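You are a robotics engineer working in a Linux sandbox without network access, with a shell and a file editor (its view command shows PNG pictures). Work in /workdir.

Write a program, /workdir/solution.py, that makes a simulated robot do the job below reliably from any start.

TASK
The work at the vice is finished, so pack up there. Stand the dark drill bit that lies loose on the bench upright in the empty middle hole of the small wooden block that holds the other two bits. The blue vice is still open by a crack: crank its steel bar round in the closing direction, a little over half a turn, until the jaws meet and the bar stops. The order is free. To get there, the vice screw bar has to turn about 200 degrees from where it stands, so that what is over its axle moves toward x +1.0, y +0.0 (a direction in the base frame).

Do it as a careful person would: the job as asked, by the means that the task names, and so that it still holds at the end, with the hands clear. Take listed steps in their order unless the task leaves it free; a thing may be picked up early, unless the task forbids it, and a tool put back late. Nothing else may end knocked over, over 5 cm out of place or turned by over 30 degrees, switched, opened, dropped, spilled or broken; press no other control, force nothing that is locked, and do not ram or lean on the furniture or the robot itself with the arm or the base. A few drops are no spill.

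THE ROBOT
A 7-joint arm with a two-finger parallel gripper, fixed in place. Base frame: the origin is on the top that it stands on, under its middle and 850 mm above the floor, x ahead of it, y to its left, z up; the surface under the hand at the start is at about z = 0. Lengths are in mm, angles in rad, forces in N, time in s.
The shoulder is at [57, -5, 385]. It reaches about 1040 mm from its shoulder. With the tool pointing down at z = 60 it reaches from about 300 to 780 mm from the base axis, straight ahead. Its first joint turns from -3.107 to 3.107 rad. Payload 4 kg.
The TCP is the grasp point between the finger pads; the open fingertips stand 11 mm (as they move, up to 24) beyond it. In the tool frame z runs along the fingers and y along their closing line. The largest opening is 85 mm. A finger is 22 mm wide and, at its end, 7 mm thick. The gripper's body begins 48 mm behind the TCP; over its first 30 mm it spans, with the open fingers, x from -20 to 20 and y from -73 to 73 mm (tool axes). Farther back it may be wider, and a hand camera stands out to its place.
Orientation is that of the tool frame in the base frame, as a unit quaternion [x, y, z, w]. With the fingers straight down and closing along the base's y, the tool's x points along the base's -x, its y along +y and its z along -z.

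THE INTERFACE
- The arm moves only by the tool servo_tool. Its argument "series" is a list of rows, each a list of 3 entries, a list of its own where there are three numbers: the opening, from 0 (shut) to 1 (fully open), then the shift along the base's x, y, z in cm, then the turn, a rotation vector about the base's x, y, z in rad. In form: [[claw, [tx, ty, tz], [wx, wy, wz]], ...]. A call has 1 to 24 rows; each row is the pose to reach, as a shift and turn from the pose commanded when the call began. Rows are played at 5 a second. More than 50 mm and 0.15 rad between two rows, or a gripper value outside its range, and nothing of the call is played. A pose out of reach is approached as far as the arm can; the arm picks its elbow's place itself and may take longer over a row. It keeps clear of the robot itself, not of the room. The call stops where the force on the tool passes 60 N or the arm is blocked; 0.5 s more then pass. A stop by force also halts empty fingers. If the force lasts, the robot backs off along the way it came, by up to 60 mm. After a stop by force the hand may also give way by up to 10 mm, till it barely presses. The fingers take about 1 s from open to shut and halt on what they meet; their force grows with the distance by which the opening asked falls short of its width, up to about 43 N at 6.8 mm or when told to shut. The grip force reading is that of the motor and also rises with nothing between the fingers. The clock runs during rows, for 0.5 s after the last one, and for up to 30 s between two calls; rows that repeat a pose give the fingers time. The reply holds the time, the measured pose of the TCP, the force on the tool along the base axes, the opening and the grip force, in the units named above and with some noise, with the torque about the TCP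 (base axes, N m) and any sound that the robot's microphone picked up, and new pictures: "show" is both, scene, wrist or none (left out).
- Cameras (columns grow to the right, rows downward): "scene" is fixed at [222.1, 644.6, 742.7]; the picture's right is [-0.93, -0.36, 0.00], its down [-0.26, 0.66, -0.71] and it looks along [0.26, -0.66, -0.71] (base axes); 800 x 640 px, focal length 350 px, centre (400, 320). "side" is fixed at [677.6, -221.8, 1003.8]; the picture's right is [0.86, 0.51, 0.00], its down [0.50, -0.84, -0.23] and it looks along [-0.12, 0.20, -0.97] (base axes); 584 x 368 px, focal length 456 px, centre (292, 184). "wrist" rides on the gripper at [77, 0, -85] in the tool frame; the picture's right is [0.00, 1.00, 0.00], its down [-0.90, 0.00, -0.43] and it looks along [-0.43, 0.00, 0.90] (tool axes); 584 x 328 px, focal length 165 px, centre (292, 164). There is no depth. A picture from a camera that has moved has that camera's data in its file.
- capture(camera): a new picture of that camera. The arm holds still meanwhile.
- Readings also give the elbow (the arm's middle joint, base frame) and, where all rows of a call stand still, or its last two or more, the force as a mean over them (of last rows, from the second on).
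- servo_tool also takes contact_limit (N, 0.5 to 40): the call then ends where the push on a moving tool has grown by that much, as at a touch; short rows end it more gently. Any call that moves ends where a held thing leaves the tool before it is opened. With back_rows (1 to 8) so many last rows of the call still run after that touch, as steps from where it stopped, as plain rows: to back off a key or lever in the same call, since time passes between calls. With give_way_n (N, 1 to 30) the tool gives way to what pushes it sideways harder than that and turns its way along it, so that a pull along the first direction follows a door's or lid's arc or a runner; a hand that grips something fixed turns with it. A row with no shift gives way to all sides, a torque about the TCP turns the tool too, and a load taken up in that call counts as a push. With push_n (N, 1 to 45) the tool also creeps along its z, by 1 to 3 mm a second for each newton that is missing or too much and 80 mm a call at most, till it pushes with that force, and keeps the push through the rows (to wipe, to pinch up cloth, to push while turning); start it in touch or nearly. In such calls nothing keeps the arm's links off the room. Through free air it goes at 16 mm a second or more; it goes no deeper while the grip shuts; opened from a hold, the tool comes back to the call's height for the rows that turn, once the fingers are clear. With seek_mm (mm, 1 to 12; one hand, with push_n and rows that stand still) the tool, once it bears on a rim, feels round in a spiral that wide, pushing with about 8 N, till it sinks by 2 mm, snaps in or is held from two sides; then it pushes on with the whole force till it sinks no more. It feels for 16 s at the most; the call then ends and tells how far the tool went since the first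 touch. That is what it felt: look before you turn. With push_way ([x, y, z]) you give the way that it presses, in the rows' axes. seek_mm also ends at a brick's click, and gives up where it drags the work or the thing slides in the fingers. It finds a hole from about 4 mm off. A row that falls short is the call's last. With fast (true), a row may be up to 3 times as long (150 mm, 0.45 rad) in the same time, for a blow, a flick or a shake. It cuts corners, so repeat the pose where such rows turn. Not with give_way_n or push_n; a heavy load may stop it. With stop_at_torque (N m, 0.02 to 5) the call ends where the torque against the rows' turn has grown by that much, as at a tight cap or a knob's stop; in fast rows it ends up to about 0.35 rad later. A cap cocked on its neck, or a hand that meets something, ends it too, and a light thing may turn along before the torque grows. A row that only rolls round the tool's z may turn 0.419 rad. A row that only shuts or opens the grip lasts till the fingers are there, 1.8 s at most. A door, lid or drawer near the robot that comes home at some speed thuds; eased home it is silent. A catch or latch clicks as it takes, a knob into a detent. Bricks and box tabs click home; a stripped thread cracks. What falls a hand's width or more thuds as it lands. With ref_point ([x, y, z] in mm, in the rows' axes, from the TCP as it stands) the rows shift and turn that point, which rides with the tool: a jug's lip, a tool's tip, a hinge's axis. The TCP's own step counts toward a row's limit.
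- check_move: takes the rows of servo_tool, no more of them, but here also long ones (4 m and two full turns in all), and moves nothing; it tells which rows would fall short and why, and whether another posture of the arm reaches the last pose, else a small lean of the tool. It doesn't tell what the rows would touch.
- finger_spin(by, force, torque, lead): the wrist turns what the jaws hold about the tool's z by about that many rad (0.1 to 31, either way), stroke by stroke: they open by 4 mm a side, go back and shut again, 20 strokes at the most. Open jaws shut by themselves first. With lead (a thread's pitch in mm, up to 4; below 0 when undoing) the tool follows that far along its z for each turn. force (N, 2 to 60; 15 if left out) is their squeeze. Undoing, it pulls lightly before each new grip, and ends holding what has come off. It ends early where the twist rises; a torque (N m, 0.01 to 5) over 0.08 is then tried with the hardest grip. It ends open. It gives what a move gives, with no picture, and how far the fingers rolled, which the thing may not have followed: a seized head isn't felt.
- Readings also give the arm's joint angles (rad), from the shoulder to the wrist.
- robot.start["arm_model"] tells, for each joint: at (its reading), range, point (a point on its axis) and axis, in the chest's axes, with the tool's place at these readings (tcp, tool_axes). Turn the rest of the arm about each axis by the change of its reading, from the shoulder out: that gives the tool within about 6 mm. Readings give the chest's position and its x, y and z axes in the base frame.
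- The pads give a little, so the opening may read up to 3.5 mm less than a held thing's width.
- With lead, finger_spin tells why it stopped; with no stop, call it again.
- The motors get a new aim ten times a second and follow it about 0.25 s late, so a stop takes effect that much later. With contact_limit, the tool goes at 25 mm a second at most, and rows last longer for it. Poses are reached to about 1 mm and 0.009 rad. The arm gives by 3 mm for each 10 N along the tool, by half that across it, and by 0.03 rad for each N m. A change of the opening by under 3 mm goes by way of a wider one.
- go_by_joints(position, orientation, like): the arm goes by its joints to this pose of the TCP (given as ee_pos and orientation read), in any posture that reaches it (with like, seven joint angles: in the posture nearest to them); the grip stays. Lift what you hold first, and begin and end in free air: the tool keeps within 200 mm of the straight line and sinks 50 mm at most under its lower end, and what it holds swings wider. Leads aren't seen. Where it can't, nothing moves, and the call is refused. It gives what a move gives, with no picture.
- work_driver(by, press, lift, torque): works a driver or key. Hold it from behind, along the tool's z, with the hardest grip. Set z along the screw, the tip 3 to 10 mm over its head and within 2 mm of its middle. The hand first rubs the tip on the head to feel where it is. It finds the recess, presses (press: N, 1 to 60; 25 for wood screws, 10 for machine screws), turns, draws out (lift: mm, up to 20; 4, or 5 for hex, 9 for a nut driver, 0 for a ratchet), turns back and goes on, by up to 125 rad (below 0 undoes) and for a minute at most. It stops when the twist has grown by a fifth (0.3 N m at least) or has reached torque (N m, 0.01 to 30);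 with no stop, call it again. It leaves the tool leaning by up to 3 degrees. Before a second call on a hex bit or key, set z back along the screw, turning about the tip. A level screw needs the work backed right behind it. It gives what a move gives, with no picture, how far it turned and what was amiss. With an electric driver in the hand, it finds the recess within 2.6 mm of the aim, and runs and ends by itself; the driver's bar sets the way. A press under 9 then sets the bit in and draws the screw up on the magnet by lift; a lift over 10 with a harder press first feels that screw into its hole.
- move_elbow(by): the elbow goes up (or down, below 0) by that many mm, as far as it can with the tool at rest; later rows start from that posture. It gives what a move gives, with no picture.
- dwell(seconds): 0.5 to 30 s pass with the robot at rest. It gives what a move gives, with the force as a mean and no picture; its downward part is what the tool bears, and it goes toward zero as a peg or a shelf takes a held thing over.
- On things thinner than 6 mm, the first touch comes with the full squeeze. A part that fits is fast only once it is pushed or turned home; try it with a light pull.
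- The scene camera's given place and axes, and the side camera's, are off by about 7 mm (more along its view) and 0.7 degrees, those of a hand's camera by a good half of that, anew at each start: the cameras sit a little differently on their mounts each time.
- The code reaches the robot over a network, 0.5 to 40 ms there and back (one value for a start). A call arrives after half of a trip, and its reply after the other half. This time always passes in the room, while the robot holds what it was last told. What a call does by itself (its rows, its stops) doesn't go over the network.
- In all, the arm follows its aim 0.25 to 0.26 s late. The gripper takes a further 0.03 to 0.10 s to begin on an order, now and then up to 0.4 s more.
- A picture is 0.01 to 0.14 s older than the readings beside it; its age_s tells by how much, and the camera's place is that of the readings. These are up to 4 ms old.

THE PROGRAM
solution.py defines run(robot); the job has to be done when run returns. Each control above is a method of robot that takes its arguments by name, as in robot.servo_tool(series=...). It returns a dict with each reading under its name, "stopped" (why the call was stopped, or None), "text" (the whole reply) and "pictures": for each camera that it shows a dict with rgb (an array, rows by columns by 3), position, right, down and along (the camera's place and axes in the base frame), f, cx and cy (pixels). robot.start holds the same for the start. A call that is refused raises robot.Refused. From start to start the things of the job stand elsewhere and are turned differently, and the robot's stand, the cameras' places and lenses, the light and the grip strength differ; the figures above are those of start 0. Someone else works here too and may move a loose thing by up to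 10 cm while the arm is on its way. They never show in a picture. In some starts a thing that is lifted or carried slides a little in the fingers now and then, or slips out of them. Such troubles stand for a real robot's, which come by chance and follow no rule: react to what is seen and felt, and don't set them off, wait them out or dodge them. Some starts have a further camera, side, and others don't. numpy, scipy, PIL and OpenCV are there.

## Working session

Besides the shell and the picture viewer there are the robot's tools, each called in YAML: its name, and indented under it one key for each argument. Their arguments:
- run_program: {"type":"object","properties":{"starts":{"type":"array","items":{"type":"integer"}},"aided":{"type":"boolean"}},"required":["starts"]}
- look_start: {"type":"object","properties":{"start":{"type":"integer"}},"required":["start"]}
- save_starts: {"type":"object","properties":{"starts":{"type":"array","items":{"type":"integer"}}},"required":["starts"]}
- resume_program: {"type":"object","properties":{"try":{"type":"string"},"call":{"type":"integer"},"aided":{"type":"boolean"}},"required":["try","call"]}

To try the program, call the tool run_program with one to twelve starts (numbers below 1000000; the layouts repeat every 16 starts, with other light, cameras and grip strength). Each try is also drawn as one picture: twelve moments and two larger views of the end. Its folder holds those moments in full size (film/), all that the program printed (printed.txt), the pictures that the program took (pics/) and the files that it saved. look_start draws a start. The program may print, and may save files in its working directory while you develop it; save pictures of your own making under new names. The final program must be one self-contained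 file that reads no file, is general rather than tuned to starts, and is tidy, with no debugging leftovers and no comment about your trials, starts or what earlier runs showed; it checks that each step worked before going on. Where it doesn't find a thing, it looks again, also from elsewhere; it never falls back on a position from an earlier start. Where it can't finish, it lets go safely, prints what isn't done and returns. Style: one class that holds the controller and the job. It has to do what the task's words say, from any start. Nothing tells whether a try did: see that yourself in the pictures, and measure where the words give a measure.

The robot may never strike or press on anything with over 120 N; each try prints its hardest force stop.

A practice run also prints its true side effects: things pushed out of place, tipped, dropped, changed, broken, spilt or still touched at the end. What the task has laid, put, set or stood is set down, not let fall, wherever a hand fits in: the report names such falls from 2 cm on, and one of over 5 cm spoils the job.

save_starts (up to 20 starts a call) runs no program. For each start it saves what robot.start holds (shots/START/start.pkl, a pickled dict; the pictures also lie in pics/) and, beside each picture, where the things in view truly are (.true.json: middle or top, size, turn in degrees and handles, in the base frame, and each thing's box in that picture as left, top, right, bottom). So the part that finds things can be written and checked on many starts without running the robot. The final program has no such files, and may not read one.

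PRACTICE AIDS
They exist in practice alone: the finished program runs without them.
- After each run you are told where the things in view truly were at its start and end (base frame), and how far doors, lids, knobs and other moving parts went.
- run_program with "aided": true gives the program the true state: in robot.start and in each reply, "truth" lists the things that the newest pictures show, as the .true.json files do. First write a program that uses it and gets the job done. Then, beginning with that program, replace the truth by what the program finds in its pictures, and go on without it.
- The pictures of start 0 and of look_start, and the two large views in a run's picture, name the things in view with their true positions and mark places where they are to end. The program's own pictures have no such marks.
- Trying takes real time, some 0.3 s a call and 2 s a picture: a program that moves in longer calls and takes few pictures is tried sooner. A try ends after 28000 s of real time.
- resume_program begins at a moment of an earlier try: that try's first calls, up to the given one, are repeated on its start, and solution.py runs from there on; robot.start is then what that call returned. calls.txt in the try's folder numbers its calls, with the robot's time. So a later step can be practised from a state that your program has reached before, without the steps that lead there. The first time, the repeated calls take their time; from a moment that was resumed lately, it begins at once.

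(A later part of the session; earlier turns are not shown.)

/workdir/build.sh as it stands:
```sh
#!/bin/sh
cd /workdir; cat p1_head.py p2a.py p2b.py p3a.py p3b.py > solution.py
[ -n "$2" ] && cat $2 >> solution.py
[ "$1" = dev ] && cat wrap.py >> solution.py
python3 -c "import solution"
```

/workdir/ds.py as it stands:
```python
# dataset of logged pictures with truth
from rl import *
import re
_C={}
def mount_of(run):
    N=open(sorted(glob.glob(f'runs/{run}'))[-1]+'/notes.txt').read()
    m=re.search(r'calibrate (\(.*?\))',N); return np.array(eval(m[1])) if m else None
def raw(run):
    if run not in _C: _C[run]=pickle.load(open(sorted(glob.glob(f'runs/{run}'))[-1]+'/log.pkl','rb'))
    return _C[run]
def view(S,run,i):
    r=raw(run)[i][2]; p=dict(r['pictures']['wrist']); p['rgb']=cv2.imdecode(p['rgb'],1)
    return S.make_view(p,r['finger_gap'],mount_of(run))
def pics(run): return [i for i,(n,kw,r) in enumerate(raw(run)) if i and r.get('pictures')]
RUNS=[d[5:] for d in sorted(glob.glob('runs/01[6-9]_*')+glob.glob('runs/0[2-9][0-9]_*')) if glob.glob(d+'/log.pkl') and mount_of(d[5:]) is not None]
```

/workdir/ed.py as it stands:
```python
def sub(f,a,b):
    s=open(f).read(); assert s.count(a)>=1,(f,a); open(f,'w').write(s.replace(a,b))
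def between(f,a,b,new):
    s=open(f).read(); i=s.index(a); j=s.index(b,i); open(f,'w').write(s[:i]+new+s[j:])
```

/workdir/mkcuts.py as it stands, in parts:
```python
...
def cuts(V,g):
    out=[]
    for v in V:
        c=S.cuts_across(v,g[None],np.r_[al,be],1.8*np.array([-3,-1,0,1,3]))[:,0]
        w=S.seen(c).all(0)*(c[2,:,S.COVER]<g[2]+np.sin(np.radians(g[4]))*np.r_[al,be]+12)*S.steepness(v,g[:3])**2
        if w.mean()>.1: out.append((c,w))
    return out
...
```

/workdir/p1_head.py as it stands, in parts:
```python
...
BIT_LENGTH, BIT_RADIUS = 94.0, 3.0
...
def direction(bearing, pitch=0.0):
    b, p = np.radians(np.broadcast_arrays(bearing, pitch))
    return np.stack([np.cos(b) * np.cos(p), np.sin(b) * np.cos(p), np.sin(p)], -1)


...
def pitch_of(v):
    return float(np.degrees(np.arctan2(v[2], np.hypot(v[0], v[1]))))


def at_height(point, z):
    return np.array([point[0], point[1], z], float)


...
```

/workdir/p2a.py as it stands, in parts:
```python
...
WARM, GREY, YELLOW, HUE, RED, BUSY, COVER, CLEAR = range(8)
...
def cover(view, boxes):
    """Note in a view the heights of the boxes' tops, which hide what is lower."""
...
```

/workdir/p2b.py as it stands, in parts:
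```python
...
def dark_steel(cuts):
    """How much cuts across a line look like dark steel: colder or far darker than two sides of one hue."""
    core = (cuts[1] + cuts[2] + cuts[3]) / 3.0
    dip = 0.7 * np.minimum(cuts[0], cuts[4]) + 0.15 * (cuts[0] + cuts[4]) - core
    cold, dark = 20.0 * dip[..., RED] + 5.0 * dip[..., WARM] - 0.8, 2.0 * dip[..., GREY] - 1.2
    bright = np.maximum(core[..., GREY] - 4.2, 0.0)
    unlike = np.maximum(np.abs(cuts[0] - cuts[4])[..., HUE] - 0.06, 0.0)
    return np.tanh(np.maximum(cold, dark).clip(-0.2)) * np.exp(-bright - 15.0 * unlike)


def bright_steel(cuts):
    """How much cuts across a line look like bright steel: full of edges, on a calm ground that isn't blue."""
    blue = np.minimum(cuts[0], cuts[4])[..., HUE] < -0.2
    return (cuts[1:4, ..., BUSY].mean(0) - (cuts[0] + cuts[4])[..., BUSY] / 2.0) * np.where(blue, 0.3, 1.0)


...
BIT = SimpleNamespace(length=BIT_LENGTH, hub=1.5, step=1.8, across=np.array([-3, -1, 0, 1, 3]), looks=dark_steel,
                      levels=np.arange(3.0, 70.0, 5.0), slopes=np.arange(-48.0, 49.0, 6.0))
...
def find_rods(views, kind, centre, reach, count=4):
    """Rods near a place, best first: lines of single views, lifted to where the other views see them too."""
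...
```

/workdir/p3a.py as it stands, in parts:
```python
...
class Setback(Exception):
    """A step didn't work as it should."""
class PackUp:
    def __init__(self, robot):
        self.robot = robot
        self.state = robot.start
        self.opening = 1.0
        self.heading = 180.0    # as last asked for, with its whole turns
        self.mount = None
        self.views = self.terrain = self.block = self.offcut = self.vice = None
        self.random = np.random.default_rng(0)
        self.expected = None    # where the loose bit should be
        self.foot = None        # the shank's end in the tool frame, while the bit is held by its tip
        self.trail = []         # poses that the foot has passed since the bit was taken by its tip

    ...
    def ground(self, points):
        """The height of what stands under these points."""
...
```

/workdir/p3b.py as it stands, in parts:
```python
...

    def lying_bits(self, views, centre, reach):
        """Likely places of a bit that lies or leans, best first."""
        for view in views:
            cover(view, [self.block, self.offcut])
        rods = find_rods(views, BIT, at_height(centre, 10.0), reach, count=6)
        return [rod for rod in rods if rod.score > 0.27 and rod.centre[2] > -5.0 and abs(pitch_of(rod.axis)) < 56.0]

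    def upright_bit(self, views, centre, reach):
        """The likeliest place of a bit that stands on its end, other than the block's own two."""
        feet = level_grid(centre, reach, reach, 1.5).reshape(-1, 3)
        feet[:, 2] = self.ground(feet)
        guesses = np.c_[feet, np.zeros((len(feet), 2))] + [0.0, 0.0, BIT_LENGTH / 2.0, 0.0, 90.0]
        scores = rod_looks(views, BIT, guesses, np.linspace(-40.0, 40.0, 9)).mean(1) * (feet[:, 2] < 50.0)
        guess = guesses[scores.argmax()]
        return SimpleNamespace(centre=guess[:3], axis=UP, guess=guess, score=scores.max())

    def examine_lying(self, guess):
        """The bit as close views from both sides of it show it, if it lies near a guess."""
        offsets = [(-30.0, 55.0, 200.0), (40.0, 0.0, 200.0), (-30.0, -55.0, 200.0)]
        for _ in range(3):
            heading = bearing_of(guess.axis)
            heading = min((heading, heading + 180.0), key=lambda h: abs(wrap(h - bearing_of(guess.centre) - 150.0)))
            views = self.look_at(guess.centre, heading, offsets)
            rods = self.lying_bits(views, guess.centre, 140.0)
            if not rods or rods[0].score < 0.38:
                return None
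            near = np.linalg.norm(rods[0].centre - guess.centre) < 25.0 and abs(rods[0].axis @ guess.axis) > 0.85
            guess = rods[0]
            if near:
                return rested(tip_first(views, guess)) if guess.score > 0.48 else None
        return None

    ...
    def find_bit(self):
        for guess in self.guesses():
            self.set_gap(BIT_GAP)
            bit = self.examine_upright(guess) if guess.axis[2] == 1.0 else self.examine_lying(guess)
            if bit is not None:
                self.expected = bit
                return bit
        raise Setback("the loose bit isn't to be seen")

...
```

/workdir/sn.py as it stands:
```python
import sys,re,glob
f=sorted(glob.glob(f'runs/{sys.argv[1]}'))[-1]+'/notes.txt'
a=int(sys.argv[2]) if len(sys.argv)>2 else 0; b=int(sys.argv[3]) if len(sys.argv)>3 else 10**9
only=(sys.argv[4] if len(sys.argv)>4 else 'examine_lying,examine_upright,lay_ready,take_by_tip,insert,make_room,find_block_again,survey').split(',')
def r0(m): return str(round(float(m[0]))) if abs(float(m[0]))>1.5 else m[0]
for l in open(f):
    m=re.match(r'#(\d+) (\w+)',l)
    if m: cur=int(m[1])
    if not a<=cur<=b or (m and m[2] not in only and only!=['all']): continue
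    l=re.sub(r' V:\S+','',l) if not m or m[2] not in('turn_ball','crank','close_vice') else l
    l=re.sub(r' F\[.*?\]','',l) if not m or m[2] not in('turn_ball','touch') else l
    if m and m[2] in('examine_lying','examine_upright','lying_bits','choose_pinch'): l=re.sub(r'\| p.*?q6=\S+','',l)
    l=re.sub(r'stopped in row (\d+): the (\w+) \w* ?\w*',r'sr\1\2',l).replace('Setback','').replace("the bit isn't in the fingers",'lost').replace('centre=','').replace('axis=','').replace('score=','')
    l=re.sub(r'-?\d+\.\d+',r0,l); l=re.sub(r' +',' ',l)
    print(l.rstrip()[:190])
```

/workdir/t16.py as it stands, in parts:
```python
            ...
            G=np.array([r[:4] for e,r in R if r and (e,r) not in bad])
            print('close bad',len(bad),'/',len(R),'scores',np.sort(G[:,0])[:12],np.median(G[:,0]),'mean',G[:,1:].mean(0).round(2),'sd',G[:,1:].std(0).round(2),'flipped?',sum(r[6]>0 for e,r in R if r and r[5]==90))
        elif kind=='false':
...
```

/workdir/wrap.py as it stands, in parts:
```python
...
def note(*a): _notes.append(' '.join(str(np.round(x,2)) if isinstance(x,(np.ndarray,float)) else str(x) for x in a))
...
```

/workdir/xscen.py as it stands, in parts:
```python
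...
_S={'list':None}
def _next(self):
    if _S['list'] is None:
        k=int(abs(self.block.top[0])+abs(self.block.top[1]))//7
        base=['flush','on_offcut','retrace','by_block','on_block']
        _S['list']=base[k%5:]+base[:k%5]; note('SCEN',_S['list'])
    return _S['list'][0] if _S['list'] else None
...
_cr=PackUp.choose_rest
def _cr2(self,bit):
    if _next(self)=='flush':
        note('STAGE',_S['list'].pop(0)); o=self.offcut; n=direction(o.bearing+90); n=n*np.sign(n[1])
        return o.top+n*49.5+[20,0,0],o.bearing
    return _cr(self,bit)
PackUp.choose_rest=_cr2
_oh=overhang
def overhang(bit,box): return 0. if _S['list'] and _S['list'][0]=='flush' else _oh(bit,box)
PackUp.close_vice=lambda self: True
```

```bash
cd /workdir && python3 - <<'E'
from ed import *
between('p2b.py','    cold, dark = ','def bright_steel','''    cold, dark = 22.0 * dip[..., RED] + 8.0 * dip[..., WARM] - 0.85, 2.0 * dip[..., GREY] - 1.2
    bright = np.maximum(core[..., GREY] - 4.45, 0.0)
    unlike = np.maximum(np.abs(cuts[0] - cuts[4])[..., HUE] - 0.12, 0.0)
    return np.tanh(np.maximum(cold, dark).clip(-0.2)) * np.exp(-3.0 * bright - 40.0 * unlike)


''')
between('p3b.py','    def lying_bits','    def upright_bit','''    def is_borne(self, rod):
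        """Whether a bit could rest like this: borne on both sides of its middle, and not inside anything."""
        points = rod.centre + np.outer(np.linspace(-0.5, 0.5, 21) * BIT_LENGTH, rod.axis)
        room = points[:, 2] - BIT_RADIUS - self.ground(points)
        return max(room[:12].min(), room[-12:].min()) < 9.0 and np.median(room) > -9.0 and points[:, 2].min() > -7.0

    def lying_bits(self, views, centre, reach):
        """Likely places of a bit that lies or leans, best first."""
        for view in views:
            cover(view, [self.block, self.offcut])
        rods = find_rods(views, BIT, at_height(centre, 10.0), reach, count=6)
        for rod in rods:
            rod.score -= 0.0 if self.is_borne(rod) else 0.12
        rods = [rod for rod in rods if rod.score > 0.3 and abs(pitch_of(rod.axis)) < 56.0]
        return sorted(rods, key=lambda rod: -rod.score)

''')
sub('t16.py',"print('close bad'","print('lowest',[(e[1],e[2][-1],r[0]) for e,r in sorted([x for x in R if x[1]],key=lambda x:x[1][0])[:6]]);print('close bad'")
E
./build.sh; time python3 t16.py close,false,near,survey
```

```text
017_start2 [175, 179] (0.78, -1.9, 0.1, -4.3, 0, 90, -90, [547.0, -171.0, 38.0])
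018_start1 [192, 196] (0.76, 4.7, 0.4, 0.0, 0, 90, -91, [608.0, -247.0, 3.0])
018_start15 [42, 46] (0.73, -4.7, -0.3, 0.0, 0, 90, -89, [651.0, -28.0, 3.0])
018_start8 [83, 87] (0.79, -1.0, -0.1, -4.3, 0, 90, -90, [541.0, -102.0, 38.0])
018_start8 [915, 919] (0.53, 7.0, -2.1, 16.7, -40, 55, -72, [460.0, -196.0, 29.0])
019_start10 [283, 287, 292] (0.57, -5.4, 0.9, 11.3, -14, 90, -91, [521.0, -91.0, 3.0])
019_start8 [211, 215, 219] (0.74, -6.2, 1.1, 1.7, 0, 90, -90, [498.0, -206.0, 3.0])
019_start9 [438, 442, 447] (0.77, -2.6, 0.8, 4.7, 0, 90, -91, [471.0, -87.0, 3.0])
lowest [('018_start8', 919, 0.53), ('019_start10', 96, 0.57), ('019_start10', 292, 0.57), ('018_start8', 853, 0.58), ('019_start12', 623, 0.59), ('018_start1', 376, 0.62)]
close bad 8 / 124 scores [0.57 0.58 0.59 0.62 0.64 0.66 0.67 0.69 0.69 0.69 0.69 0.7 ] 0.77 mean [-0.88  0.23 -0.55] sd [1.29 0.66 1.62] flipped? 15
false 119
  ((0.52, [708, -122, 11, 175, -4]), '016_start3', [963, 967])
  ((0.49, [705, -122, 11, 175, -3]), '016_start3', [713, 717])
  ((0.48, [387, 1, 17, 2, 1]), '016_start3', [3045, 3049])
  ((0.41, [785, -274, 19, 106, 31]), '019_start10', [386, 390, 394])
  ((0.4, [786, -278, 22, 106, 38]), '019_start8', [744, 748, 752])
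  ((0.4, [785, -279, 28, 108, 43]), '019_start8', [474, 478, 482])
  ((0.37, [801, 137, 72, -1, -6]), '018_start15', [300, 304])
  ((0.36, [784, -273, 20, 107, 31]), '019_start8', [657, 661, 665])
near 55 ranks [53  0  0  0  0  0  0  0  0  2]
  019_start10 564 [521.0, -91.0, 3.0] (9, [0.47, 0.39], [770, -124, 7, 177, -4])
  019_start9 850 [471.0, -87.0, 3.0] (9, [], 0)
survey 30 ranks [29  0  0  0  0  0  0  0  0  1]
  019_start12 674 [515.0, -90.0, 3.0] (9, [], 0)
real	4m36.159s
user	8m19.161s
sys	0m31.377s
```

```bash
cd /workdir && python3 - <<'E'
from ed import *
sub('p3b.py',"if not rods or rods[0].score < 0.38:","if not rods or rods[0].score < 0.4:")
sub('p3b.py',"if guess.score > 0.48 else None","if guess.score > self.proof else None")
sub('p3b.py','''        raise Setback("the loose bit isn't to be seen")''','''        self.proof = max(self.proof - 0.04, 0.45)
        raise Setback("the loose bit isn't to be seen")''')
sub('p3a.py',"        self.foot = None  ","        self.proof = 0.55       # how well a rod has to match it; less after a search in vain\n        self.foot = None  ")
sub('xscen.py',"base=['flush','on_offcut','retrace','by_block','on_block']","base=['flush','flush2','on_offcut']")
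sub('xscen.py',"_S['list']=base[k%5:]+base[:k%5]","_S['list']=base")
sub('xscen.py',"    return _cr(self,bit)","    if _next(self)=='flush2':\n        note('STAGE',_S['list'].pop(0)); o=self.block; n=direction(o.bearing+90); n=n*np.sign(n[1]+n[0])\n        return o.top+n*24.5+[0,0,8],o.bearing\n    return _cr(self,bit)")
sub('xscen.py',"_S['list'][0]=='flush' else","_S['list'][0][:5]=='flush' else")
E
./build.sh dev xscen.py
```

```text
(no output)
```

run_program:
  starts: [10,9,12]
  aided: true

```text
start 10: the program ran to its end; ended at 353 s after 337 calls; force stops 0; side effects: none; picture: runs/020_start10/film.png
truly, at the start (base frame, mm): medium drill bit middle [651.0, -28.0, 3.0], turned 180.0 degrees; bit block slot top [531.0, -310.0, 7.0], turned -94.0 degrees; vice screw bar middle [830.0, 198.0, 46.0], turned to 200.0 degrees (shut 0.0, open 200.0); thick drill bit middle [528.0, -352.0, 61.0], turned -94.0 degrees; marked pine block middle [500.0, -140.0, 18.0], turned -176.0 degrees; drill bit block middle [531.0, -310.0, 15.0], turned -94.0 degrees; cardboard box lid middle [265.0, -248.0, 76.0], turned -175.0 degrees; wire wheel middle [700.0, -280.0, 25.0], turned 180.0 degrees; timber batten middle [520.0, 50.0, 20.0], turned -178.0 degrees; rusty steel plate middle [760.0, -160.0, 6.0], turned 175.0 degrees
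truly, at the end (base frame, mm): medium drill bit middle [529.0, -310.0, 55.0], turned -13.0 degrees; bit block slot top [531.0, -310.0, 7.0], turned -94.0 degrees; vice screw bar middle [830.0, 198.0, 46.0], turned to 200.0 degrees (shut 0.0, open 200.0); marked pine block middle [498.0, -159.0, 18.0], turned 178.0 degrees; thick drill bit middle [528.0, -352.0, 61.0], turned -94.0 degrees; drill bit block middle [531.0, -310.0, 15.0], turned -94.0 degrees; cardboard box lid middle [265.0, -248.0, 76.0], turned -175.0 degrees; wire wheel middle [700.0, -280.0, 25.0], turned 180.0 degrees; timber batten middle [519.0, 50.0, 20.0], turned -178.0 degrees; rusty steel plate middle [760.0, -160.0, 6.0], turned 175.0 degrees; eye bolt middle [785.0, -265.0, 4.0], turned -75.0 degrees; white rag middle [486.0, -551.0, 22.0], its own corners [[598.0, -547.0, 3.0], [503.0, -629.0, 4.0], [364.0, -619.0, 3.0], [451.0, -438.0, 3.0]], 31% lying open; coach bolt middle [820.0, -350.0, 12.0], turned -20.0 degrees; sealed battery middle [247.0, -492.0, 48.0], turned -179.0 degrees; drill plug middle [92.0, -193.0, 21.0], turned 32.0 degrees; drill chuck middle [90.0, -254.0, 36.0], turned to 0.0 degrees (shut 0.0, open 360.0)
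truly, parts that move: vice screw bar turns from 0 (shut) to 200 (open) degrees: 200 at the start, 200 to 200 on the way, 200 at the end; vice jaw slides from 0 (shut) to 80 (open) mm: 3.3 at the start, 3.3 to 3.3 on the way, 3.3 at the end; drill chuck turns from 0 (shut) to 360 (open) degrees: 0 at the start, 0 to 0 on the way, 0 at the end
Trying again: there was no room for the fingers round the bit.
Trying again: the bit isn't in the fingers.
The vice is shut.
The bit stands in its hole.

start 9: the program ran to its end; ended at 385 s after 353 calls; force stops 0; side effects: none; picture: runs/020_start9/film.png
truly, at the start (base frame, mm): medium drill bit middle [601.0, -28.0, 3.0], turned 180.0 degrees; bit block slot top [445.0, -325.0, 7.0], turned 163.0 degrees; vice screw bar middle [780.0, 198.0, 46.0], turned to 200.0 degrees (shut 0.0, open 200.0); timber batten middle [470.0, 50.0, 20.0], turned -178.0 degrees; vice jaw middle [780.0, 124.0, 70.0], slid to 3.3 (shut 0.0, open 80.0)
truly, at the end (base frame, mm): medium drill bit middle [445.0, -325.0, 55.0], turned 15.0 degrees; bit block slot top [445.0, -325.0, 7.0], turned 163.0 degrees; vice screw bar middle [780.0, 198.0, 46.0], turned to 200.0 degrees (shut 0.0, open 200.0); thick drill bit middle [405.0, -313.0, 61.0], turned 163.0 degrees; marked pine block middle [448.0, -157.0, 18.0], turned 178.0 degrees; thin drill bit middle [486.0, -337.0, 49.0], turned 163.0 degrees; drill bit block middle [445.0, -325.0, 15.0], turned 163.0 degrees; cardboard box lid middle [215.0, -248.0, 76.0], turned -175.0 degrees; wire wheel middle [650.0, -280.0, 25.0], turned -180.0 degrees; timber batten middle [470.0, 50.0, 20.0], turned -178.0 degrees; rusty steel plate middle [710.0, -160.0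, 6.0], turned 175.0 degrees; eye bolt middle [735.0, -265.0, 4.0], turned -75.0 degrees; white rag middle [436.0, -551.0, 22.0], its own corners [[548.0, -547.0, 3.0], [453.0, -629.0, 4.0], [314.0, -618.0, 3.0], [401.0, -438.0, 3.0]], 31% lying open; sealed battery middle [197.0, -492.0, 48.0], turned -179.0 degrees; coach bolt middle [770.0, -350.0, 12.0], turned -20.0 degrees; drill plug middle [42.0, -193.0, 21.0], turned 32.0 degrees
truly, parts that move: vice screw bar turns from 0 (shut) to 200 (open) degrees: 200 at the start, 200 to 200 on the way, 200 at the end; vice jaw slides from 0 (shut) to 80 (open) mm: 3.3 at the start, 3.3 to 3.3 on the way, 3.3 at the end; drill chuck turns from 0 (shut) to 360 (open) degrees: 0 at the start, 0 to 0 on the way, 0 at the end; cream charger black clamp lever turns from 0 (shut) to 28 (open) degrees: -0 at the start, -0 to -0 on the way, -0 at the end
Trying again: there was no room for the fingers round the bit.
Trying again: the bit isn't in the fingers.
The vice is shut.
The bit stands in its hole.

start 12: the program ran to its end; ended at 381 s after 340 calls; force stops 0; side effects: none; picture: runs/020_start12/film.png
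truly, at the start (base frame, mm): medium drill bit middle [651.0, -28.0, 3.0], turned 180.0 degrees; bit block slot top [484.0, -303.0, 7.0], turned 1.0 degrees; vice screw bar middle [830.0, 198.0, 46.0], turned to 200.0 degrees (shut 0.0, open 200.0); timber batten middle [520.0, 50.0, 20.0], turned -178.0 degrees; marked pine block middle [500.0, -140.0, 18.0], turned -176.0 degrees; vice jaw middle [830.0, 123.0, 70.0], slid to 3.3 (shut 0.0, open 80.0)
truly, at the end (base frame, mm): medium drill bit middle [483.0, -304.0, 55.0], turned 23.0 degrees; bit block slot top [484.0, -304.0, 7.0], turned 1.0 degrees; vice screw bar middle [830.0, 198.0, 46.0], turned to 200.0 degrees (shut 0.0, open 200.0); thin drill bit middle [442.0, -304.0, 49.0], turned 1.0 degrees; thick drill bit middle [526.0, -303.0, 61.0], turned 1.0 degrees; marked pine block middle [497.0, -162.0, 18.0], turned -180.0 degrees; drill bit block middle [484.0, -304.0, 15.0], turned 1.0 degrees; cardboard box lid middle [265.0, -248.0, 76.0], turned -175.0 degrees; timber batten middle [520.0, 50.0, 20.0], turned -178.0 degrees; wire wheel middle [700.0, -280.0, 25.0], turned 180.0 degrees; rusty steel plate middle [760.0, -160.0, 6.0], turned 175.0 degrees; eye bolt middle [785.0, -265.0, 4.0], turned -75.0 degrees; sealed battery middle [247.0, -492.0, 48.0], turned -179.0 degrees; white rag middle [486.0, -551.0, 22.0], its own corners [[598.0, -547.0, 3.0], [503.0, -629.0, 4.0], [364.0, -619.0, 3.0], [451.0, -438.0, 3.0]], 31% lying open; drill plug middle [92.0, -193.0, 21.0], turned 32.0 degrees; drill chuck middle [90.0, -254.0, 36.0], turned to 0.0 degrees (shut 0.0, open 360.0)
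truly, parts that move: vice screw bar turns from 0 (shut) to 200 (open) degrees: 200 at the start, 200 to 200 on the way, 200 at the end; vice jaw slides from 0 (shut) to 80 (open) mm: 3.3 at the start, 3.3 to 3.3 on the way, 3.3 at the end; drill chuck turns from 0 (shut) to 360 (open) degrees: 0 at the start, 0 to 0 on the way, 0 at the end; cream charger black clamp lever turns from 0 (shut) to 28 (open) degrees: -0 at the start, -0 to -0 on the way, -0 at the end
Trying again: there was no room for the fingers round the bit.
Trying again: the bit isn't in the fingers.
The vice is shut.
The bit stands in its hole.
```

```bash
cd /workdir && python3 sn.py 020_start9 0 999 examine_lying,examine_upright,make_room,lay_ready,insert,probe | cut -c1-150; ./build.sh; cp solution.py keep_020.py; ./build.sh dev
```

```text
#57 examine_lying {(601,-31,3) (-0.01,1.00,0.00) 0.83} T:[601, -28, 3] 180 90
SCEN ['flush', 'flush2', 'on_offcut']
STAGE flush
#71 lay_ready None | p(479,-89,89,4,0.11) g16 q6=0.5 T:[463, -89, 3] 95 90
#119 examine_lying None T:[463, -89, 3] 95 90
#149 examine_lying {(461,-90,4) (1.00,0.06,0.00) 0.57} T:[463, -89, 3] 95 90
STAGE flush2
#159 make_room None | p(490,-90,36,184,0.12) g16 q6=0.4 T:[463, -89, 3] 95 90
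#159 lay_ready !('there was no room for the fingers round the bit') | p(490,-90,36,184,0.12) g16 q6=0.4 T:[463, -89, 3] 95 90
#193 examine_lying {(461,-92,4) (1.00,0.08,0.00) 0.63} T:[463, -89, 3] 95 90
#203 lay_ready None | p(494,-93,89,268,-0.00) g16 q6=0.6 T:[495, -120, 38] 178 90
#238 examine_lying {(494,-122,37) (0.03,1.00,0.00) 0.84} T:[495, -120, 38] 178 90
STAGE on_offcut
#252 insert !("lost") | p(490,-214,168,88,40) g0.0 q6=1.3 T:[491, -170, 82] -159 0
#301 examine_lying None T:[491, -170, 82] -159 0
#317 examine_upright {(491,-170,77) (0.00,0.00,1.00)} T:[491, -170, 82] -159 0
#334 probe False | p(449,-320,114,233,38) g6 q6=1.2 sr5force:[445, -325, 77] 15 1
#336 probe False | p(449,-320,114,233,38) g6 q6=1.2 sr4force:[445, -324, 77] 15 1
#339 probe True | p(448,-321,92,233,39) g6 q6=1.2 sr7force:[445, -326, 55] 15 1
#341 insert None | p(470,-290,138,233,38) g16 q6=1.3 T:[445, -325, 55] 15 0
```

run_program:
  starts: [32,33,34,35,36,37,38,39,40,41]

```text
start 32: the program ran to its end; ended at 342 s after 291 calls; force stops 0; side effects: none; picture: runs/021_start32/film.png
truly, at the start (base frame, mm): medium drill bit middle [651.0, -28.0, 3.0], turned 180.0 degrees; bit block slot top [574.0, -346.0, 7.0], turned 117.0 degrees; vice screw bar middle [830.0, 198.0, 46.0], turned to 200.0 degrees (shut 0.0, open 200.0); timber batten middle [520.0, 50.0, 20.0], turned -178.0 degrees; vice jaw middle [830.0, 124.0, 70.0], slid to 3.3 (shut 0.0, open 80.0); marked pine block middle [500.0, -140.0, 18.0], turned -176.0 degrees
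truly, at the end (base frame, mm): medium drill bit middle [573.0, -346.0, 55.0], turned 158.0 degrees; bit block slot top [573.0, -347.0, 7.0], turned 116.0 degrees; vice screw bar middle [830.0, 195.0, 46.0], turned to -0.0 degrees (shut 0.0, open 200.0); thick drill bit middle [554.0, -309.0, 61.0], turned 116.0 degrees; marked pine block middle [500.0, -140.0, 18.0], turned -176.0 degrees; thin drill bit middle [591.0, -384.0, 49.0], turned 116.0 degrees; drill bit block middle [573.0, -347.0, 15.0], turned 116.0 degrees; wire wheel middle [700.0, -280.0, 25.0], turned -180.0 degrees; cardboard box lid middle [265.0, -248.0, 76.0], turned -175.0 degrees; rusty steel plate middle [760.0, -160.0, 6.0], turned 175.0 degrees; eye bolt middle [785.0, -265.0, 4.0], turned -75.0 degrees; timber batten middle [520.0, 50.0, 20.0], turned -178.0 degrees; coach bolt middle [820.0, -350.0, 12.0], turned -20.0 degrees; white rag middle [486.0, -551.0, 22.0], its own corners [[598.0, -547.0, 3.0], [503.0, -629.0, 4.0], [364.0, -618.0, 3.0], [451.0, -438.0, 3.0]], 31% lying open; bolt middle [890.0, -260.0, 9.0], turned -152.0 degrees; sealed battery middle [247.0, -492.0, 48.0], turned -179.0 degrees
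truly, parts that move: vice screw bar turns from 0 (shut) to 200 (open) degrees: 200 at the start, -0 to 200 on the way, -0 at the end; vice jaw slides from 0 (shut) to 80 (open) mm: 3.3 at the start, 0 to 3.3 on the way, -0 at the end; drill chuck turns from 0 (shut) to 360 (open) degrees: 0 at the start, 0 to 0 on the way, 0 at the end
The vice is shut.
The bit stands in its hole.

start 33: the program ran to its end; ended at 270 s after 223 calls; force stops 0; side effects: none; picture: runs/021_start33/film.png
truly, at the start (base frame, mm): medium drill bit middle [651.0, -28.0, 3.0], turned 180.0 degrees; bit block slot top [533.0, -261.0, 7.0], turned 141.0 degrees; vice screw bar middle [830.0, 198.0, 46.0], turned to 200.0 degrees (shut 0.0, open 200.0); timber batten middle [520.0, 50.0, 20.0], turned -178.0 degrees; vice jaw middle [830.0, 123.0, 70.0], slid to 3.3 (shut 0.0, open 80.0); marked pine block middle [500.0, -140.0, 18.0], turned -176.0 degrees
truly, at the end (base frame, mm): medium drill bit middle [535.0, -260.0, 55.0], turned 173.0 degrees; bit block slot top [533.0, -261.0, 7.0], turned 141.0 degrees; vice screw bar middle [830.0, 195.0, 46.0], turned to 0.2 degrees (shut 0.0, open 200.0); thick drill bit middle [500.0, -235.0, 61.0], turned 141.0 degrees; marked pine block middle [500.0, -140.0, 18.0], turned -176.0 degrees; thin drill bit middle [565.0, -287.0, 49.0], turned 141.0 degrees; drill bit block middle [533.0, -261.0, 15.0], turned 141.0 degrees; cardboard box lid middle [265.0, -248.0, 76.0], turned -175.0 degrees; timber batten middle [520.0, 50.0, 20.0], turned -178.0 degrees; wire wheel middle [700.0, -280.0, 25.0], turned 180.0 degrees; rusty steel plate middle [760.0, -160.0, 6.0], turned 175.0 degrees; eye bolt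 middle [785.0, -265.0, 4.0], turned -75.0 degrees; coach bolt middle [820.0, -350.0, 12.0], turned -20.0 degrees; white rag middle [486.0, -551.0, 22.0], its own corners [[598.0, -547.0, 3.0], [503.0, -629.0, 4.0], [364.0, -619.0, 3.0], [451.0, -438.0, 3.0]], 31% lying open; drill plug middle [92.0, -193.0, 21.0], turned 32.0 degrees; sealed battery middle [247.0, -492.0, 48.0], turned -179.0 degrees
truly, parts that move: vice screw bar turns from 0 (shut) to 200 (open) degrees: 200 at the start, 0.2 to 200 on the way, 0.2 at the end; vice jaw slides from 0 (shut) to 80 (open) mm: 3.3 at the start, 0 to 3.3 on the way, 0 at the end; drill chuck turns from 0 (shut) to 360 (open) degrees: 0 at the start, 0 to 0 on the way, 0 at the end
The vice is shut.
The bit stands in its hole.

start 34: the program ran to its end; ended at 350 s after 293 calls; force stops 0; side effects: none; picture: runs/021_start34/film.png
truly, at the start (base frame, mm): medium drill bit middle [651.0, -28.0, 3.0], turned 180.0 degrees; bit block slot top [689.0, -494.0, 7.0], turned 8.0 degrees; vice screw bar middle [830.0, 198.0, 46.0], turned to 200.0 degrees (shut 0.0, open 200.0); timber batten middle [520.0, 50.0, 20.0], turned -178.0 degrees; marked pine block middle [500.0, -140.0, 18.0], turned -176.0 degrees
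truly, at the end (base frame, mm): medium drill bit middle [691.0, -492.0, 55.0], turned 42.0 degrees; bit block slot top [690.0, -492.0, 7.0], turned 8.0 degrees; vice screw bar middle [830.0, 195.0, 46.0], turned to 4.3 degrees (shut 0.0, open 200.0); thick drill bit middle [732.0, -487.0, 61.0], turned 8.0 degrees; thin drill bit middle [649.0, -498.0, 49.0], turned 8.0 degrees; drill bit block middle [690.0, -492.0, 15.0], turned 8.0 degrees; wire wheel middle [700.0, -280.0, 25.0], turned -180.0 degrees; coach bolt middle [820.0, -350.0, 12.0], turned -20.0 degrees; eye bolt middle [785.0, -265.0, 4.0], turned -75.0 degrees; white rag middle [486.0, -551.0, 22.0], its own corners [[598.0, -547.0, 3.0], [503.0, -629.0, 4.0], [364.0, -618.0, 3.0], [451.0, -438.0, 3.0]], 31% lying open; rusty steel plate middle [760.0, -160.0, 6.0], turned 175.0 degrees; bolt middle [890.0, -260.0, 9.0], turned -152.0 degrees; marked pine block middle [500.0, -140.0, 18.0], turned -176.0 degrees; polystyrene block middle [552.0, -704.0, 67.0], turned -157.0 degrees; cardboard box lid middle [265.0, -248.0, 76.0], turned -175.0 degrees
truly, parts that move: vice screw bar turns from 0 (shut) to 200 (open) degrees: 200 at the start, 0 to 200 on the way, 4.3 at the end; vice jaw slides from 0 (shut) to 80 (open) mm: 3.3 at the start, 0 to 3.3 on the way, 0.1 at the end; drill chuck turns from 0 (shut) to 360 (open) degrees: 0 at the start, 0 to 0 on the way, 0 at the end
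Not done: the vice isn't shut.
The bit stands in its hole.

start 35: the program ran to its end; ended at 283 s after 227 calls; force stops 0; side effects: none; picture: runs/021_start35/film.png
truly, at the start (base frame, mm): medium drill bit middle [601.0, -28.0, 3.0], turned 180.0 degrees; bit block slot top [467.0, -305.0, 7.0], turned -14.0 degrees; vice screw bar middle [780.0, 198.0, 46.0], turned to 200.0 degrees (shut 0.0, open 200.0); timber batten middle [470.0, 50.0, 20.0], turned -178.0 degrees; vice jaw middle [780.0, 123.0, 70.0], slid to 3.3 (shut 0.0, open 80.0)
truly, at the end (base frame, mm): medium drill bit middle [466.0, -305.0, 55.0], turned 160.0 degrees; bit block slot top [466.0, -305.0, 7.0], turned -14.0 degrees; vice screw bar middle [780.0, 195.0, 46.0], turned to 0.3 degrees (shut 0.0, open 200.0); thin drill bit middle [425.0, -295.0, 49.0], turned -14.0 degrees; marked pine block middle [450.0, -140.0, 18.0], turned -176.0 degrees; thick drill bit middle [507.0, -315.0, 61.0], turned -14.0 degrees; drill bit block middle [466.0, -305.0, 15.0], turned -14.0 degrees; cardboard box lid middle [215.0, -248.0, 76.0], turned -175.0 degrees; wire wheel middle [650.0, -280.0, 25.0], turned 180.0 degrees; timber batten middle [470.0, 50.0, 20.0], turned -178.0 degrees; rusty steel plate middle [710.0, -160.0, 6.0], turned 175.0 degrees; eye bolt middle [735.0, -265.0, 4.0], turned -75.0 degrees; white rag middle [436.0, -551.0, 22.0], its own corners [[548.0, -547.0, 3.0], [453.0, -629.0, 4.0], [314.0, -619.0, 3.0], [401.0, -438.0, 3.0]], 31% lying open; coach bolt middle [770.0, -350.0, 12.0], turned -20.0 degrees; sealed battery middle [197.0, -492.0, 48.0], turned -179.0 degrees; drill plug middle [42.0, -193.0, 21.0], turned 32.0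 degrees
truly, parts that move: vice screw bar turns from 0 (shut) to 200 (open) degrees: 200 at the start, 0.3 to 200 on the way, 0.3 at the end; vice jaw slides from 0 (shut) to 80 (open) mm: 3.3 at the start, 0 to 3.3 on the way, 0 at the end; drill chuck turns from 0 (shut) to 360 (open) degrees: 0 at the start, 0 to 0 on the way, 0 at the end
The vice is shut.
The bit stands in its hole.

start 36: the program ran to its end; ended at 296 s after 244 calls; force stops 0; side effects: none; picture: runs/021_start36/film.png
truly, at the start (base frame, mm): medium drill bit middle [651.0, -28.0, 3.0], turned 180.0 degrees; bit block slot top [488.0, -264.0, 7.0], turned -164.0 degrees; vice screw bar middle [830.0, 198.0, 46.0], turned to 200.0 degrees (shut 0.0, open 200.0); timber batten middle [520.0, 50.0, 20.0], turned -178.0 degrees
truly, at the end (base frame, mm): medium drill bit middle [489.0, -266.0, 55.0], turned -130.0 degrees; bit block slot top [489.0, -265.0, 7.0], turned -165.0 degrees; vice screw bar middle [830.0, 195.0, 46.0], turned to -0.0 degrees (shut 0.0, open 200.0); thick drill bit middle [448.0, -277.0, 61.0], turned -165.0 degrees; marked pine block middle [500.0, -140.0, 18.0], turned -176.0 degrees; thin drill bit middle [529.0, -254.0, 49.0], turned -165.0 degrees; drill bit block middle [489.0, -265.0, 15.0], turned -165.0 degrees; cardboard box lid middle [265.0, -248.0, 76.0], turned -175.0 degrees; timber batten middle [520.0, 50.0, 20.0], turned -178.0 degrees; wire wheel middle [700.0, -280.0, 25.0], turned -180.0 degrees; rusty steel plate middle [760.0, -160.0, 6.0], turned 175.0 degrees; drill plug middle [92.0, -193.0, 21.0], turned 32.0 degrees; eye bolt middle [785.0, -265.0, 4.0], turned -75.0 degrees; drill chuck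 middle [90.0, -254.0, 36.0], turned to 0.0 degrees (shut 0.0, open 360.0); sealed battery middle [247.0, -492.0, 48.0], turned -179.0 degrees; white rag middle [486.0, -551.0, 22.0], its own corners [[598.0, -547.0, 3.0], [503.0, -629.0, 4.0], [364.0, -618.0, 3.0], [451.0, -438.0, 3.0]], 31% lying open
truly, parts that move: vice screw bar turns from 0 (shut) to 200 (open) degrees: 200 at the start, -0 to 200 on the way, -0 at the end; vice jaw slides from 0 (shut) to 80 (open) mm: 3.3 at the start, 0 to 3.3 on the way, -0 at the end; drill chuck turns from 0 (shut) to 360 (open) degrees: 0 at the start, 0 to 0 on the way, 0 at the end
Trying again: the vice's bar is out of reach.
Trying again: the vice's bar is out of reach.
The vice is shut.
The bit stands in its hole.

start 37: the program ran to its end; ended at 271 s after 223 calls; force stops 0; side effects: none; picture: runs/021_start37/film.png
truly, at the start (base frame, mm): medium drill bit middle [651.0, -28.0, 3.0], turned 180.0 degrees; bit block slot top [618.0, -313.0, 7.0], turned -115.0 degrees; vice screw bar middle [830.0, 198.0, 46.0], turned to 200.0 degrees (shut 0.0, open 200.0); timber batten middle [520.0, 50.0, 20.0], turned -178.0 degrees
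truly, at the end (base frame, mm): medium drill bit middle [618.0, -313.0, 55.0], turned 67.0 degrees; bit block slot top [618.0, -312.0, 7.0], turned -115.0 degrees; vice screw bar middle [830.0, 195.0, 46.0], turned to -0.0 degrees (shut 0.0, open 200.0); thick drill bit middle [600.0, -350.0, 61.0], turned -115.0 degrees; marked pine block middle [500.0, -140.0, 18.0], turned -176.0 degrees; drill bit block middle [618.0, -312.0, 15.0], turned -115.0 degrees; wire wheel middle [700.0, -280.0, 25.0], turned 180.0 degrees; rusty steel plate middle [760.0, -160.0, 6.0], turned 175.0 degrees; eye bolt middle [785.0, -265.0, 4.0], turned -75.0 degrees; timber batten middle [520.0, 50.0, 20.0], turned -178.0 degrees; coach bolt middle [820.0, -350.0, 12.0], turned -20.0 degrees; cardboard box lid middle [265.0, -248.0, 76.0], turned -175.0 degrees; bolt middle [890.0, -260.0, 9.0], turned -152.0 degrees; white rag middle [486.0, -551.0, 22.0], its own corners [[598.0, -547.0, 3.0], [503.0, -629.0, 4.0], [364.0, -619.0, 3.0], [451.0, -438.0, 3.0]], 31% lying open; vice jaw middle [830.0, 120.0, 70.0], slid to 0.0 (shut 0.0, open 80.0)
truly, parts that move: vice screw bar turns from 0 (shut) to 200 (open) degrees: 200 at the start, -0 to 200 on the way, -0 at the end; vice jaw slides from 0 (shut) to 80 (open) mm: 3.3 at the start, 0 to 3.3 on the way, 0 at the end; drill chuck turns from 0 (shut) to 360 (open) degrees: 0 at the start, 0 to 0 on the way, 0 at the end
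The vice is shut.
The bit stands in its hole.

start 38: the program ran to its end; ended at 432 s after 372 calls; force stops 0; side effects: none; picture: runs/021_start38/film.png
truly, at the start (base frame, mm): medium drill bit middle [601.0, -28.0, 3.0], turned 180.0 degrees; bit block slot top [437.0, -287.0, 7.0], turned 157.0 degrees; vice screw bar middle [780.0, 198.0, 46.0], turned to 200.0 degrees (shut 0.0, open 200.0); timber batten middle [470.0, 50.0, 20.0], turned -178.0 degrees; marked pine block middle [450.0, -140.0, 18.0], turned -176.0 degrees; vice jaw middle [780.0, 124.0, 70.0], slid to 3.3 (shut 0.0, open 80.0); thick drill bit middle [398.0, -271.0, 61.0], turned 157.0 degrees; rusty steel plate middle [710.0, -160.0, 6.0], turned 175.0 degrees; thin drill bit middle [476.0, -303.0, 49.0], turned 157.0 degrees; drill bit block middle [437.0, -287.0, 15.0], turned 157.0 degrees; wire wheel middle [650.0, -280.0, 25.0], turned -180.0 degrees
truly, at the end (base frame, mm): medium drill bit middle [440.0, -287.0, 55.0], turned -101.0 degrees; bit block slot top [439.0, -287.0, 7.0], turned 157.0 degrees; vice screw bar middle [780.0, 195.0, 46.0], turned to -0.0 degrees (shut 0.0, open 200.0); thick drill bit middle [401.0, -271.0, 61.0], turned 157.0 degrees; marked pine block middle [449.0, -140.0, 18.0], turned -176.0 degrees; thin drill bit middle [478.0, -304.0, 49.0], turned 157.0 degrees; drill bit block middle [439.0, -287.0, 15.0], turned 157.0 degrees; cardboard box lid middle [215.0, -248.0, 76.0], turned -175.0 degrees; timber batten middle [470.0, 50.0, 20.0], turned -178.0 degrees; wire wheel middle [650.0, -280.0, 25.0], turned -180.0 degrees; rusty steel plate middle [710.0, -160.0, 6.0], turned 175.0 degrees; eye bolt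 middle [735.0, -265.0, 4.0], turned -75.0 degrees; drill plug middle [42.0, -193.0, 21.0], turned 32.0 degrees; drill chuck middle [40.0, -254.0, 36.0], turned to 0.0 degrees (shut 0.0, open 360.0); sealed battery middle [197.0, -492.0, 48.0], turned -179.0 degrees; white rag middle [436.0, -551.0, 22.0], its own corners [[548.0, -547.0, 3.0], [453.0, -629.0, 4.0], [314.0, -618.0, 3.0], [401.0, -438.0, 3.0]], 31% lying open
truly, parts that move: vice screw bar turns from 0 (shut) to 200 (open) degrees: 200 at the start, -0 to 200 on the way, -0 at the end; vice jaw slides from 0 (shut) to 80 (open) mm: 3.3 at the start, 0 to 3.3 on the way, -0 at the end; drill chuck turns from 0 (shut) to 360 (open) degrees: 0 at the start, 0 to 0 on the way, 0 at the end; cream charger black clamp lever turns from 0 (shut) to 28 (open) degrees: -0 at the start, -0 to -0 on the way, -0 at the end
Trying again: the vice's bar is out of reach.
Trying again: the bit isn't in the fingers.
Trying again: the bit isn't in the fingers.
The vice is shut.
The bit stands in its hole.

start 39: the program ran to its end; ended at 491 s after 455 calls; force stops 0; side effects: none; picture: runs/021_start39/film.png
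truly, at the start (base frame, mm): medium drill bit middle [601.0, -28.0, 3.0], turned 180.0 degrees; bit block slot top [612.0, -453.0, 7.0], turned -120.0 degrees; vice screw bar middle [780.0, 198.0, 46.0], turned to 200.0 degrees (shut 0.0, open 200.0); timber batten middle [470.0, 50.0, 20.0], turned -178.0 degrees; vice jaw middle [780.0, 123.0, 70.0], slid to 3.3 (shut 0.0, open 80.0)
truly, at the end (base frame, mm): medium drill bit middle [612.0, -453.0, 55.0], turned 97.0 degrees; bit block slot top [611.0, -453.0, 7.0], turned -119.0 degrees; vice screw bar middle [780.0, 195.0, 46.0], turned to 0.2 degrees (shut 0.0, open 200.0); thick drill bit middle [591.0, -490.0, 61.0], turned -119.0 degrees; drill bit block middle [611.0, -453.0, 15.0], turned -119.0 degrees; wire wheel middle [650.0, -280.0, 25.0], turned 180.0 degrees; coach bolt middle [770.0, -350.0, 12.0], turned -20.0 degrees; eye bolt middle [735.0, -265.0, 4.0], turned -75.0 degrees; rusty steel plate middle [710.0, -160.0, 6.0], turned 175.0 degrees; white rag middle [436.0, -551.0, 22.0], its own corners [[548.0, -547.0, 3.0], [453.0, -629.0, 4.0], [314.0, -619.0, 3.0], [401.0, -438.0, 3.0]], 31% lying open; marked pine block middle [450.0, -140.0, 18.0], turned -176.0 degrees; bolt middle [840.0, -260.0, 9.0], turned -152.0 degrees; polystyrene block middle [502.0, -704.0, 67.0], turned -157.0 degrees; cardboard box lid middle [215.0, -248.0, 76.0], turned -175.0 degrees; sealed battery middle [197.0, -492.0, 48.0], turned -179.0 degrees
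truly, parts that move: vice screw bar turns from 0 (shut) to 200 (open) degrees: 200 at the start, 0.2 to 200 on the way, 0.2 at the end; vice jaw slides from 0 (shut) to 80 (open) mm: 3.3 at the start, 0 to 3.3 on the way, 0 at the end; drill chuck turns from 0 (shut) to 360 (open) degrees: 0 at the start, 0 to 0 on the way, 0 at the end
Trying again: the bit isn't in the fingers.
Trying again: the bit isn't in the fingers.
Trying again: the bit isn't in the fingers.
The vice is shut.
The bit stands in its hole.

start 40: the program ran to its end; ended at 267 s after 221 calls; force stops 0; side effects: none; picture: runs/021_start40/film.png
truly, at the start (base frame, mm): medium drill bit middle [651.0, -28.0, 3.0], turned 180.0 degrees; bit block slot top [541.0, -292.0, 7.0], turned -170.0 degrees; vice screw bar middle [830.0, 198.0, 46.0], turned to 200.0 degrees (shut 0.0, open 200.0); timber batten middle [520.0, 50.0, 20.0], turned -178.0 degrees; marked pine block middle [500.0, -140.0, 18.0], turned -176.0 degrees; thick drill bit middle [499.0, -299.0, 61.0], turned -170.0 degrees; thin drill bit middle [582.0, -285.0, 49.0], turned -170.0 degrees; vice jaw middle [830.0, 123.0, 70.0], slid to 3.3 (shut 0.0, open 80.0); drill bit block middle [541.0, -292.0, 15.0], turned -170.0 degrees; rusty steel plate middle [760.0, -160.0, 6.0], turned 175.0 degrees
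truly, at the end (base frame, mm): medium drill bit middle [542.0, -292.0, 55.0], turned 13.0 degrees; bit block slot top [542.0, -292.0, 7.0], turned -170.0 degrees; vice screw bar middle [830.0, 195.0, 46.0], turned to -0.0 degrees (shut 0.0, open 200.0); thick drill bit middle [501.0, -299.0, 61.0], turned -170.0 degrees; marked pine block middle [500.0, -140.0, 18.0], turned -176.0 degrees; thin drill bit middle [584.0, -285.0, 49.0], turned -170.0 degrees; drill bit block middle [542.0, -292.0, 15.0], turned -170.0 degrees; cardboard box lid middle [265.0, -248.0, 76.0], turned -175.0 degrees; wire wheel middle [700.0, -280.0, 25.0], turned 180.0 degrees; timber batten middle [520.0, 50.0, 20.0], turned -178.0 degrees; rusty steel plate middle [760.0, -160.0, 6.0], turned 175.0 degrees; eye bolt middle [785.0, -265.0, 4.0], turned -75.0 degrees; coach bolt middle [820.0, -350.0, 12.0], turned -20.0 degrees; white rag middle [486.0, -551.0, 22.0], its own corners [[598.0, -547.0, 3.0], [503.0, -629.0, 4.0], [364.0, -619.0, 3.0], [451.0, -438.0, 3.0]], 31% lying open; sealed battery middle [247.0, -492.0, 48.0], turned -179.0 degrees; drill plug middle [92.0, -193.0, 21.0], turned 32.0 degrees
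truly, parts that move: vice screw bar turns from 0 (shut) to 200 (open) degrees: 200 at the start, -0 to 200 on the way, -0 at the end; vice jaw slides from 0 (shut) to 80 (open) mm: 3.3 at the start, 0 to 3.3 on the way, -0 at the end; drill chuck turns from 0 (shut) to 360 (open) degrees: 0 at the start, 0 to 0 on the way, 0 at the end
The vice is shut.
The bit stands in its hole.

start 41: the program ran to its end; ended at 291 s after 226 calls; force stops 0; side effects: none; picture: runs/021_start41/film.png
truly, at the start (base frame, mm): medium drill bit middle [601.0, -28.0, 3.0], turned 180.0 degrees; bit block slot top [445.0, -325.0, 7.0], turned 163.0 degrees; vice screw bar middle [780.0, 198.0, 46.0], turned to 200.0 degrees (shut 0.0, open 200.0); timber batten middle [470.0, 50.0, 20.0], turned -178.0 degrees; marked pine block middle [450.0, -140.0, 18.0], turned -176.0 degrees; vice jaw middle [780.0, 123.0, 70.0], slid to 3.3 (shut 0.0, open 80.0); cardboard box lid middle [215.0, -248.0, 76.0], turned -175.0 degrees
truly, at the end (base frame, mm): medium drill bit middle [445.0, -325.0, 55.0], turned -14.0 degrees; bit block slot top [445.0, -325.0, 7.0], turned 163.0 degrees; vice screw bar middle [780.0, 195.0, 46.0], turned to 0.2 degrees (shut 0.0, open 200.0); thick drill bit middle [405.0, -313.0, 61.0], turned 163.0 degrees; marked pine block middle [450.0, -140.0, 18.0], turned -176.0 degrees; thin drill bit middle [485.0, -337.0, 49.0], turned 163.0 degrees; drill bit block middle [445.0, -325.0, 15.0], turned 163.0 degrees; cardboard box lid middle [215.0, -248.0, 76.0], turned -175.0 degrees; wire wheel middle [650.0, -280.0, 25.0], turned 180.0 degrees; timber batten middle [470.0, 50.0, 20.0], turned -178.0 degrees; rusty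 steel plate middle [710.0, -160.0, 6.0], turned 175.0 degrees; eye bolt middle [735.0, -265.0, 4.0], turned -75.0 degrees; white rag middle [436.0, -551.0, 22.0], its own corners [[548.0, -547.0, 3.0], [453.0, -629.0, 4.0], [314.0, -619.0, 3.0], [401.0, -438.0, 3.0]], 31% lying open; sealed battery middle [197.0, -492.0, 48.0], turned -179.0 degrees; drill plug middle [42.0, -193.0, 21.0], turned 32.0 degrees; drill chuck middle [40.0, -254.0, 36.0], turned to 0.0 degrees (shut 0.0, open 360.0)
truly, parts that move: vice screw bar turns from 0 (shut) to 200 (open) degrees: 200 at the start, -0 to 200 on the way, 0.2 at the end; vice jaw slides from 0 (shut) to 80 (open) mm: 3.3 at the start, 0 to 3.3 on the way, 0 at the end; drill chuck turns from 0 (shut) to 360 (open) degrees: 0 at the start, 0 to 0 on the way, 0 at the end; cream charger black clamp lever turns from 0 (shut) to 28 (open) degrees: -0 at the start, -0 to -0 on the way, -0 at the end
The vice is shut.
The bit stands in its hole.
```

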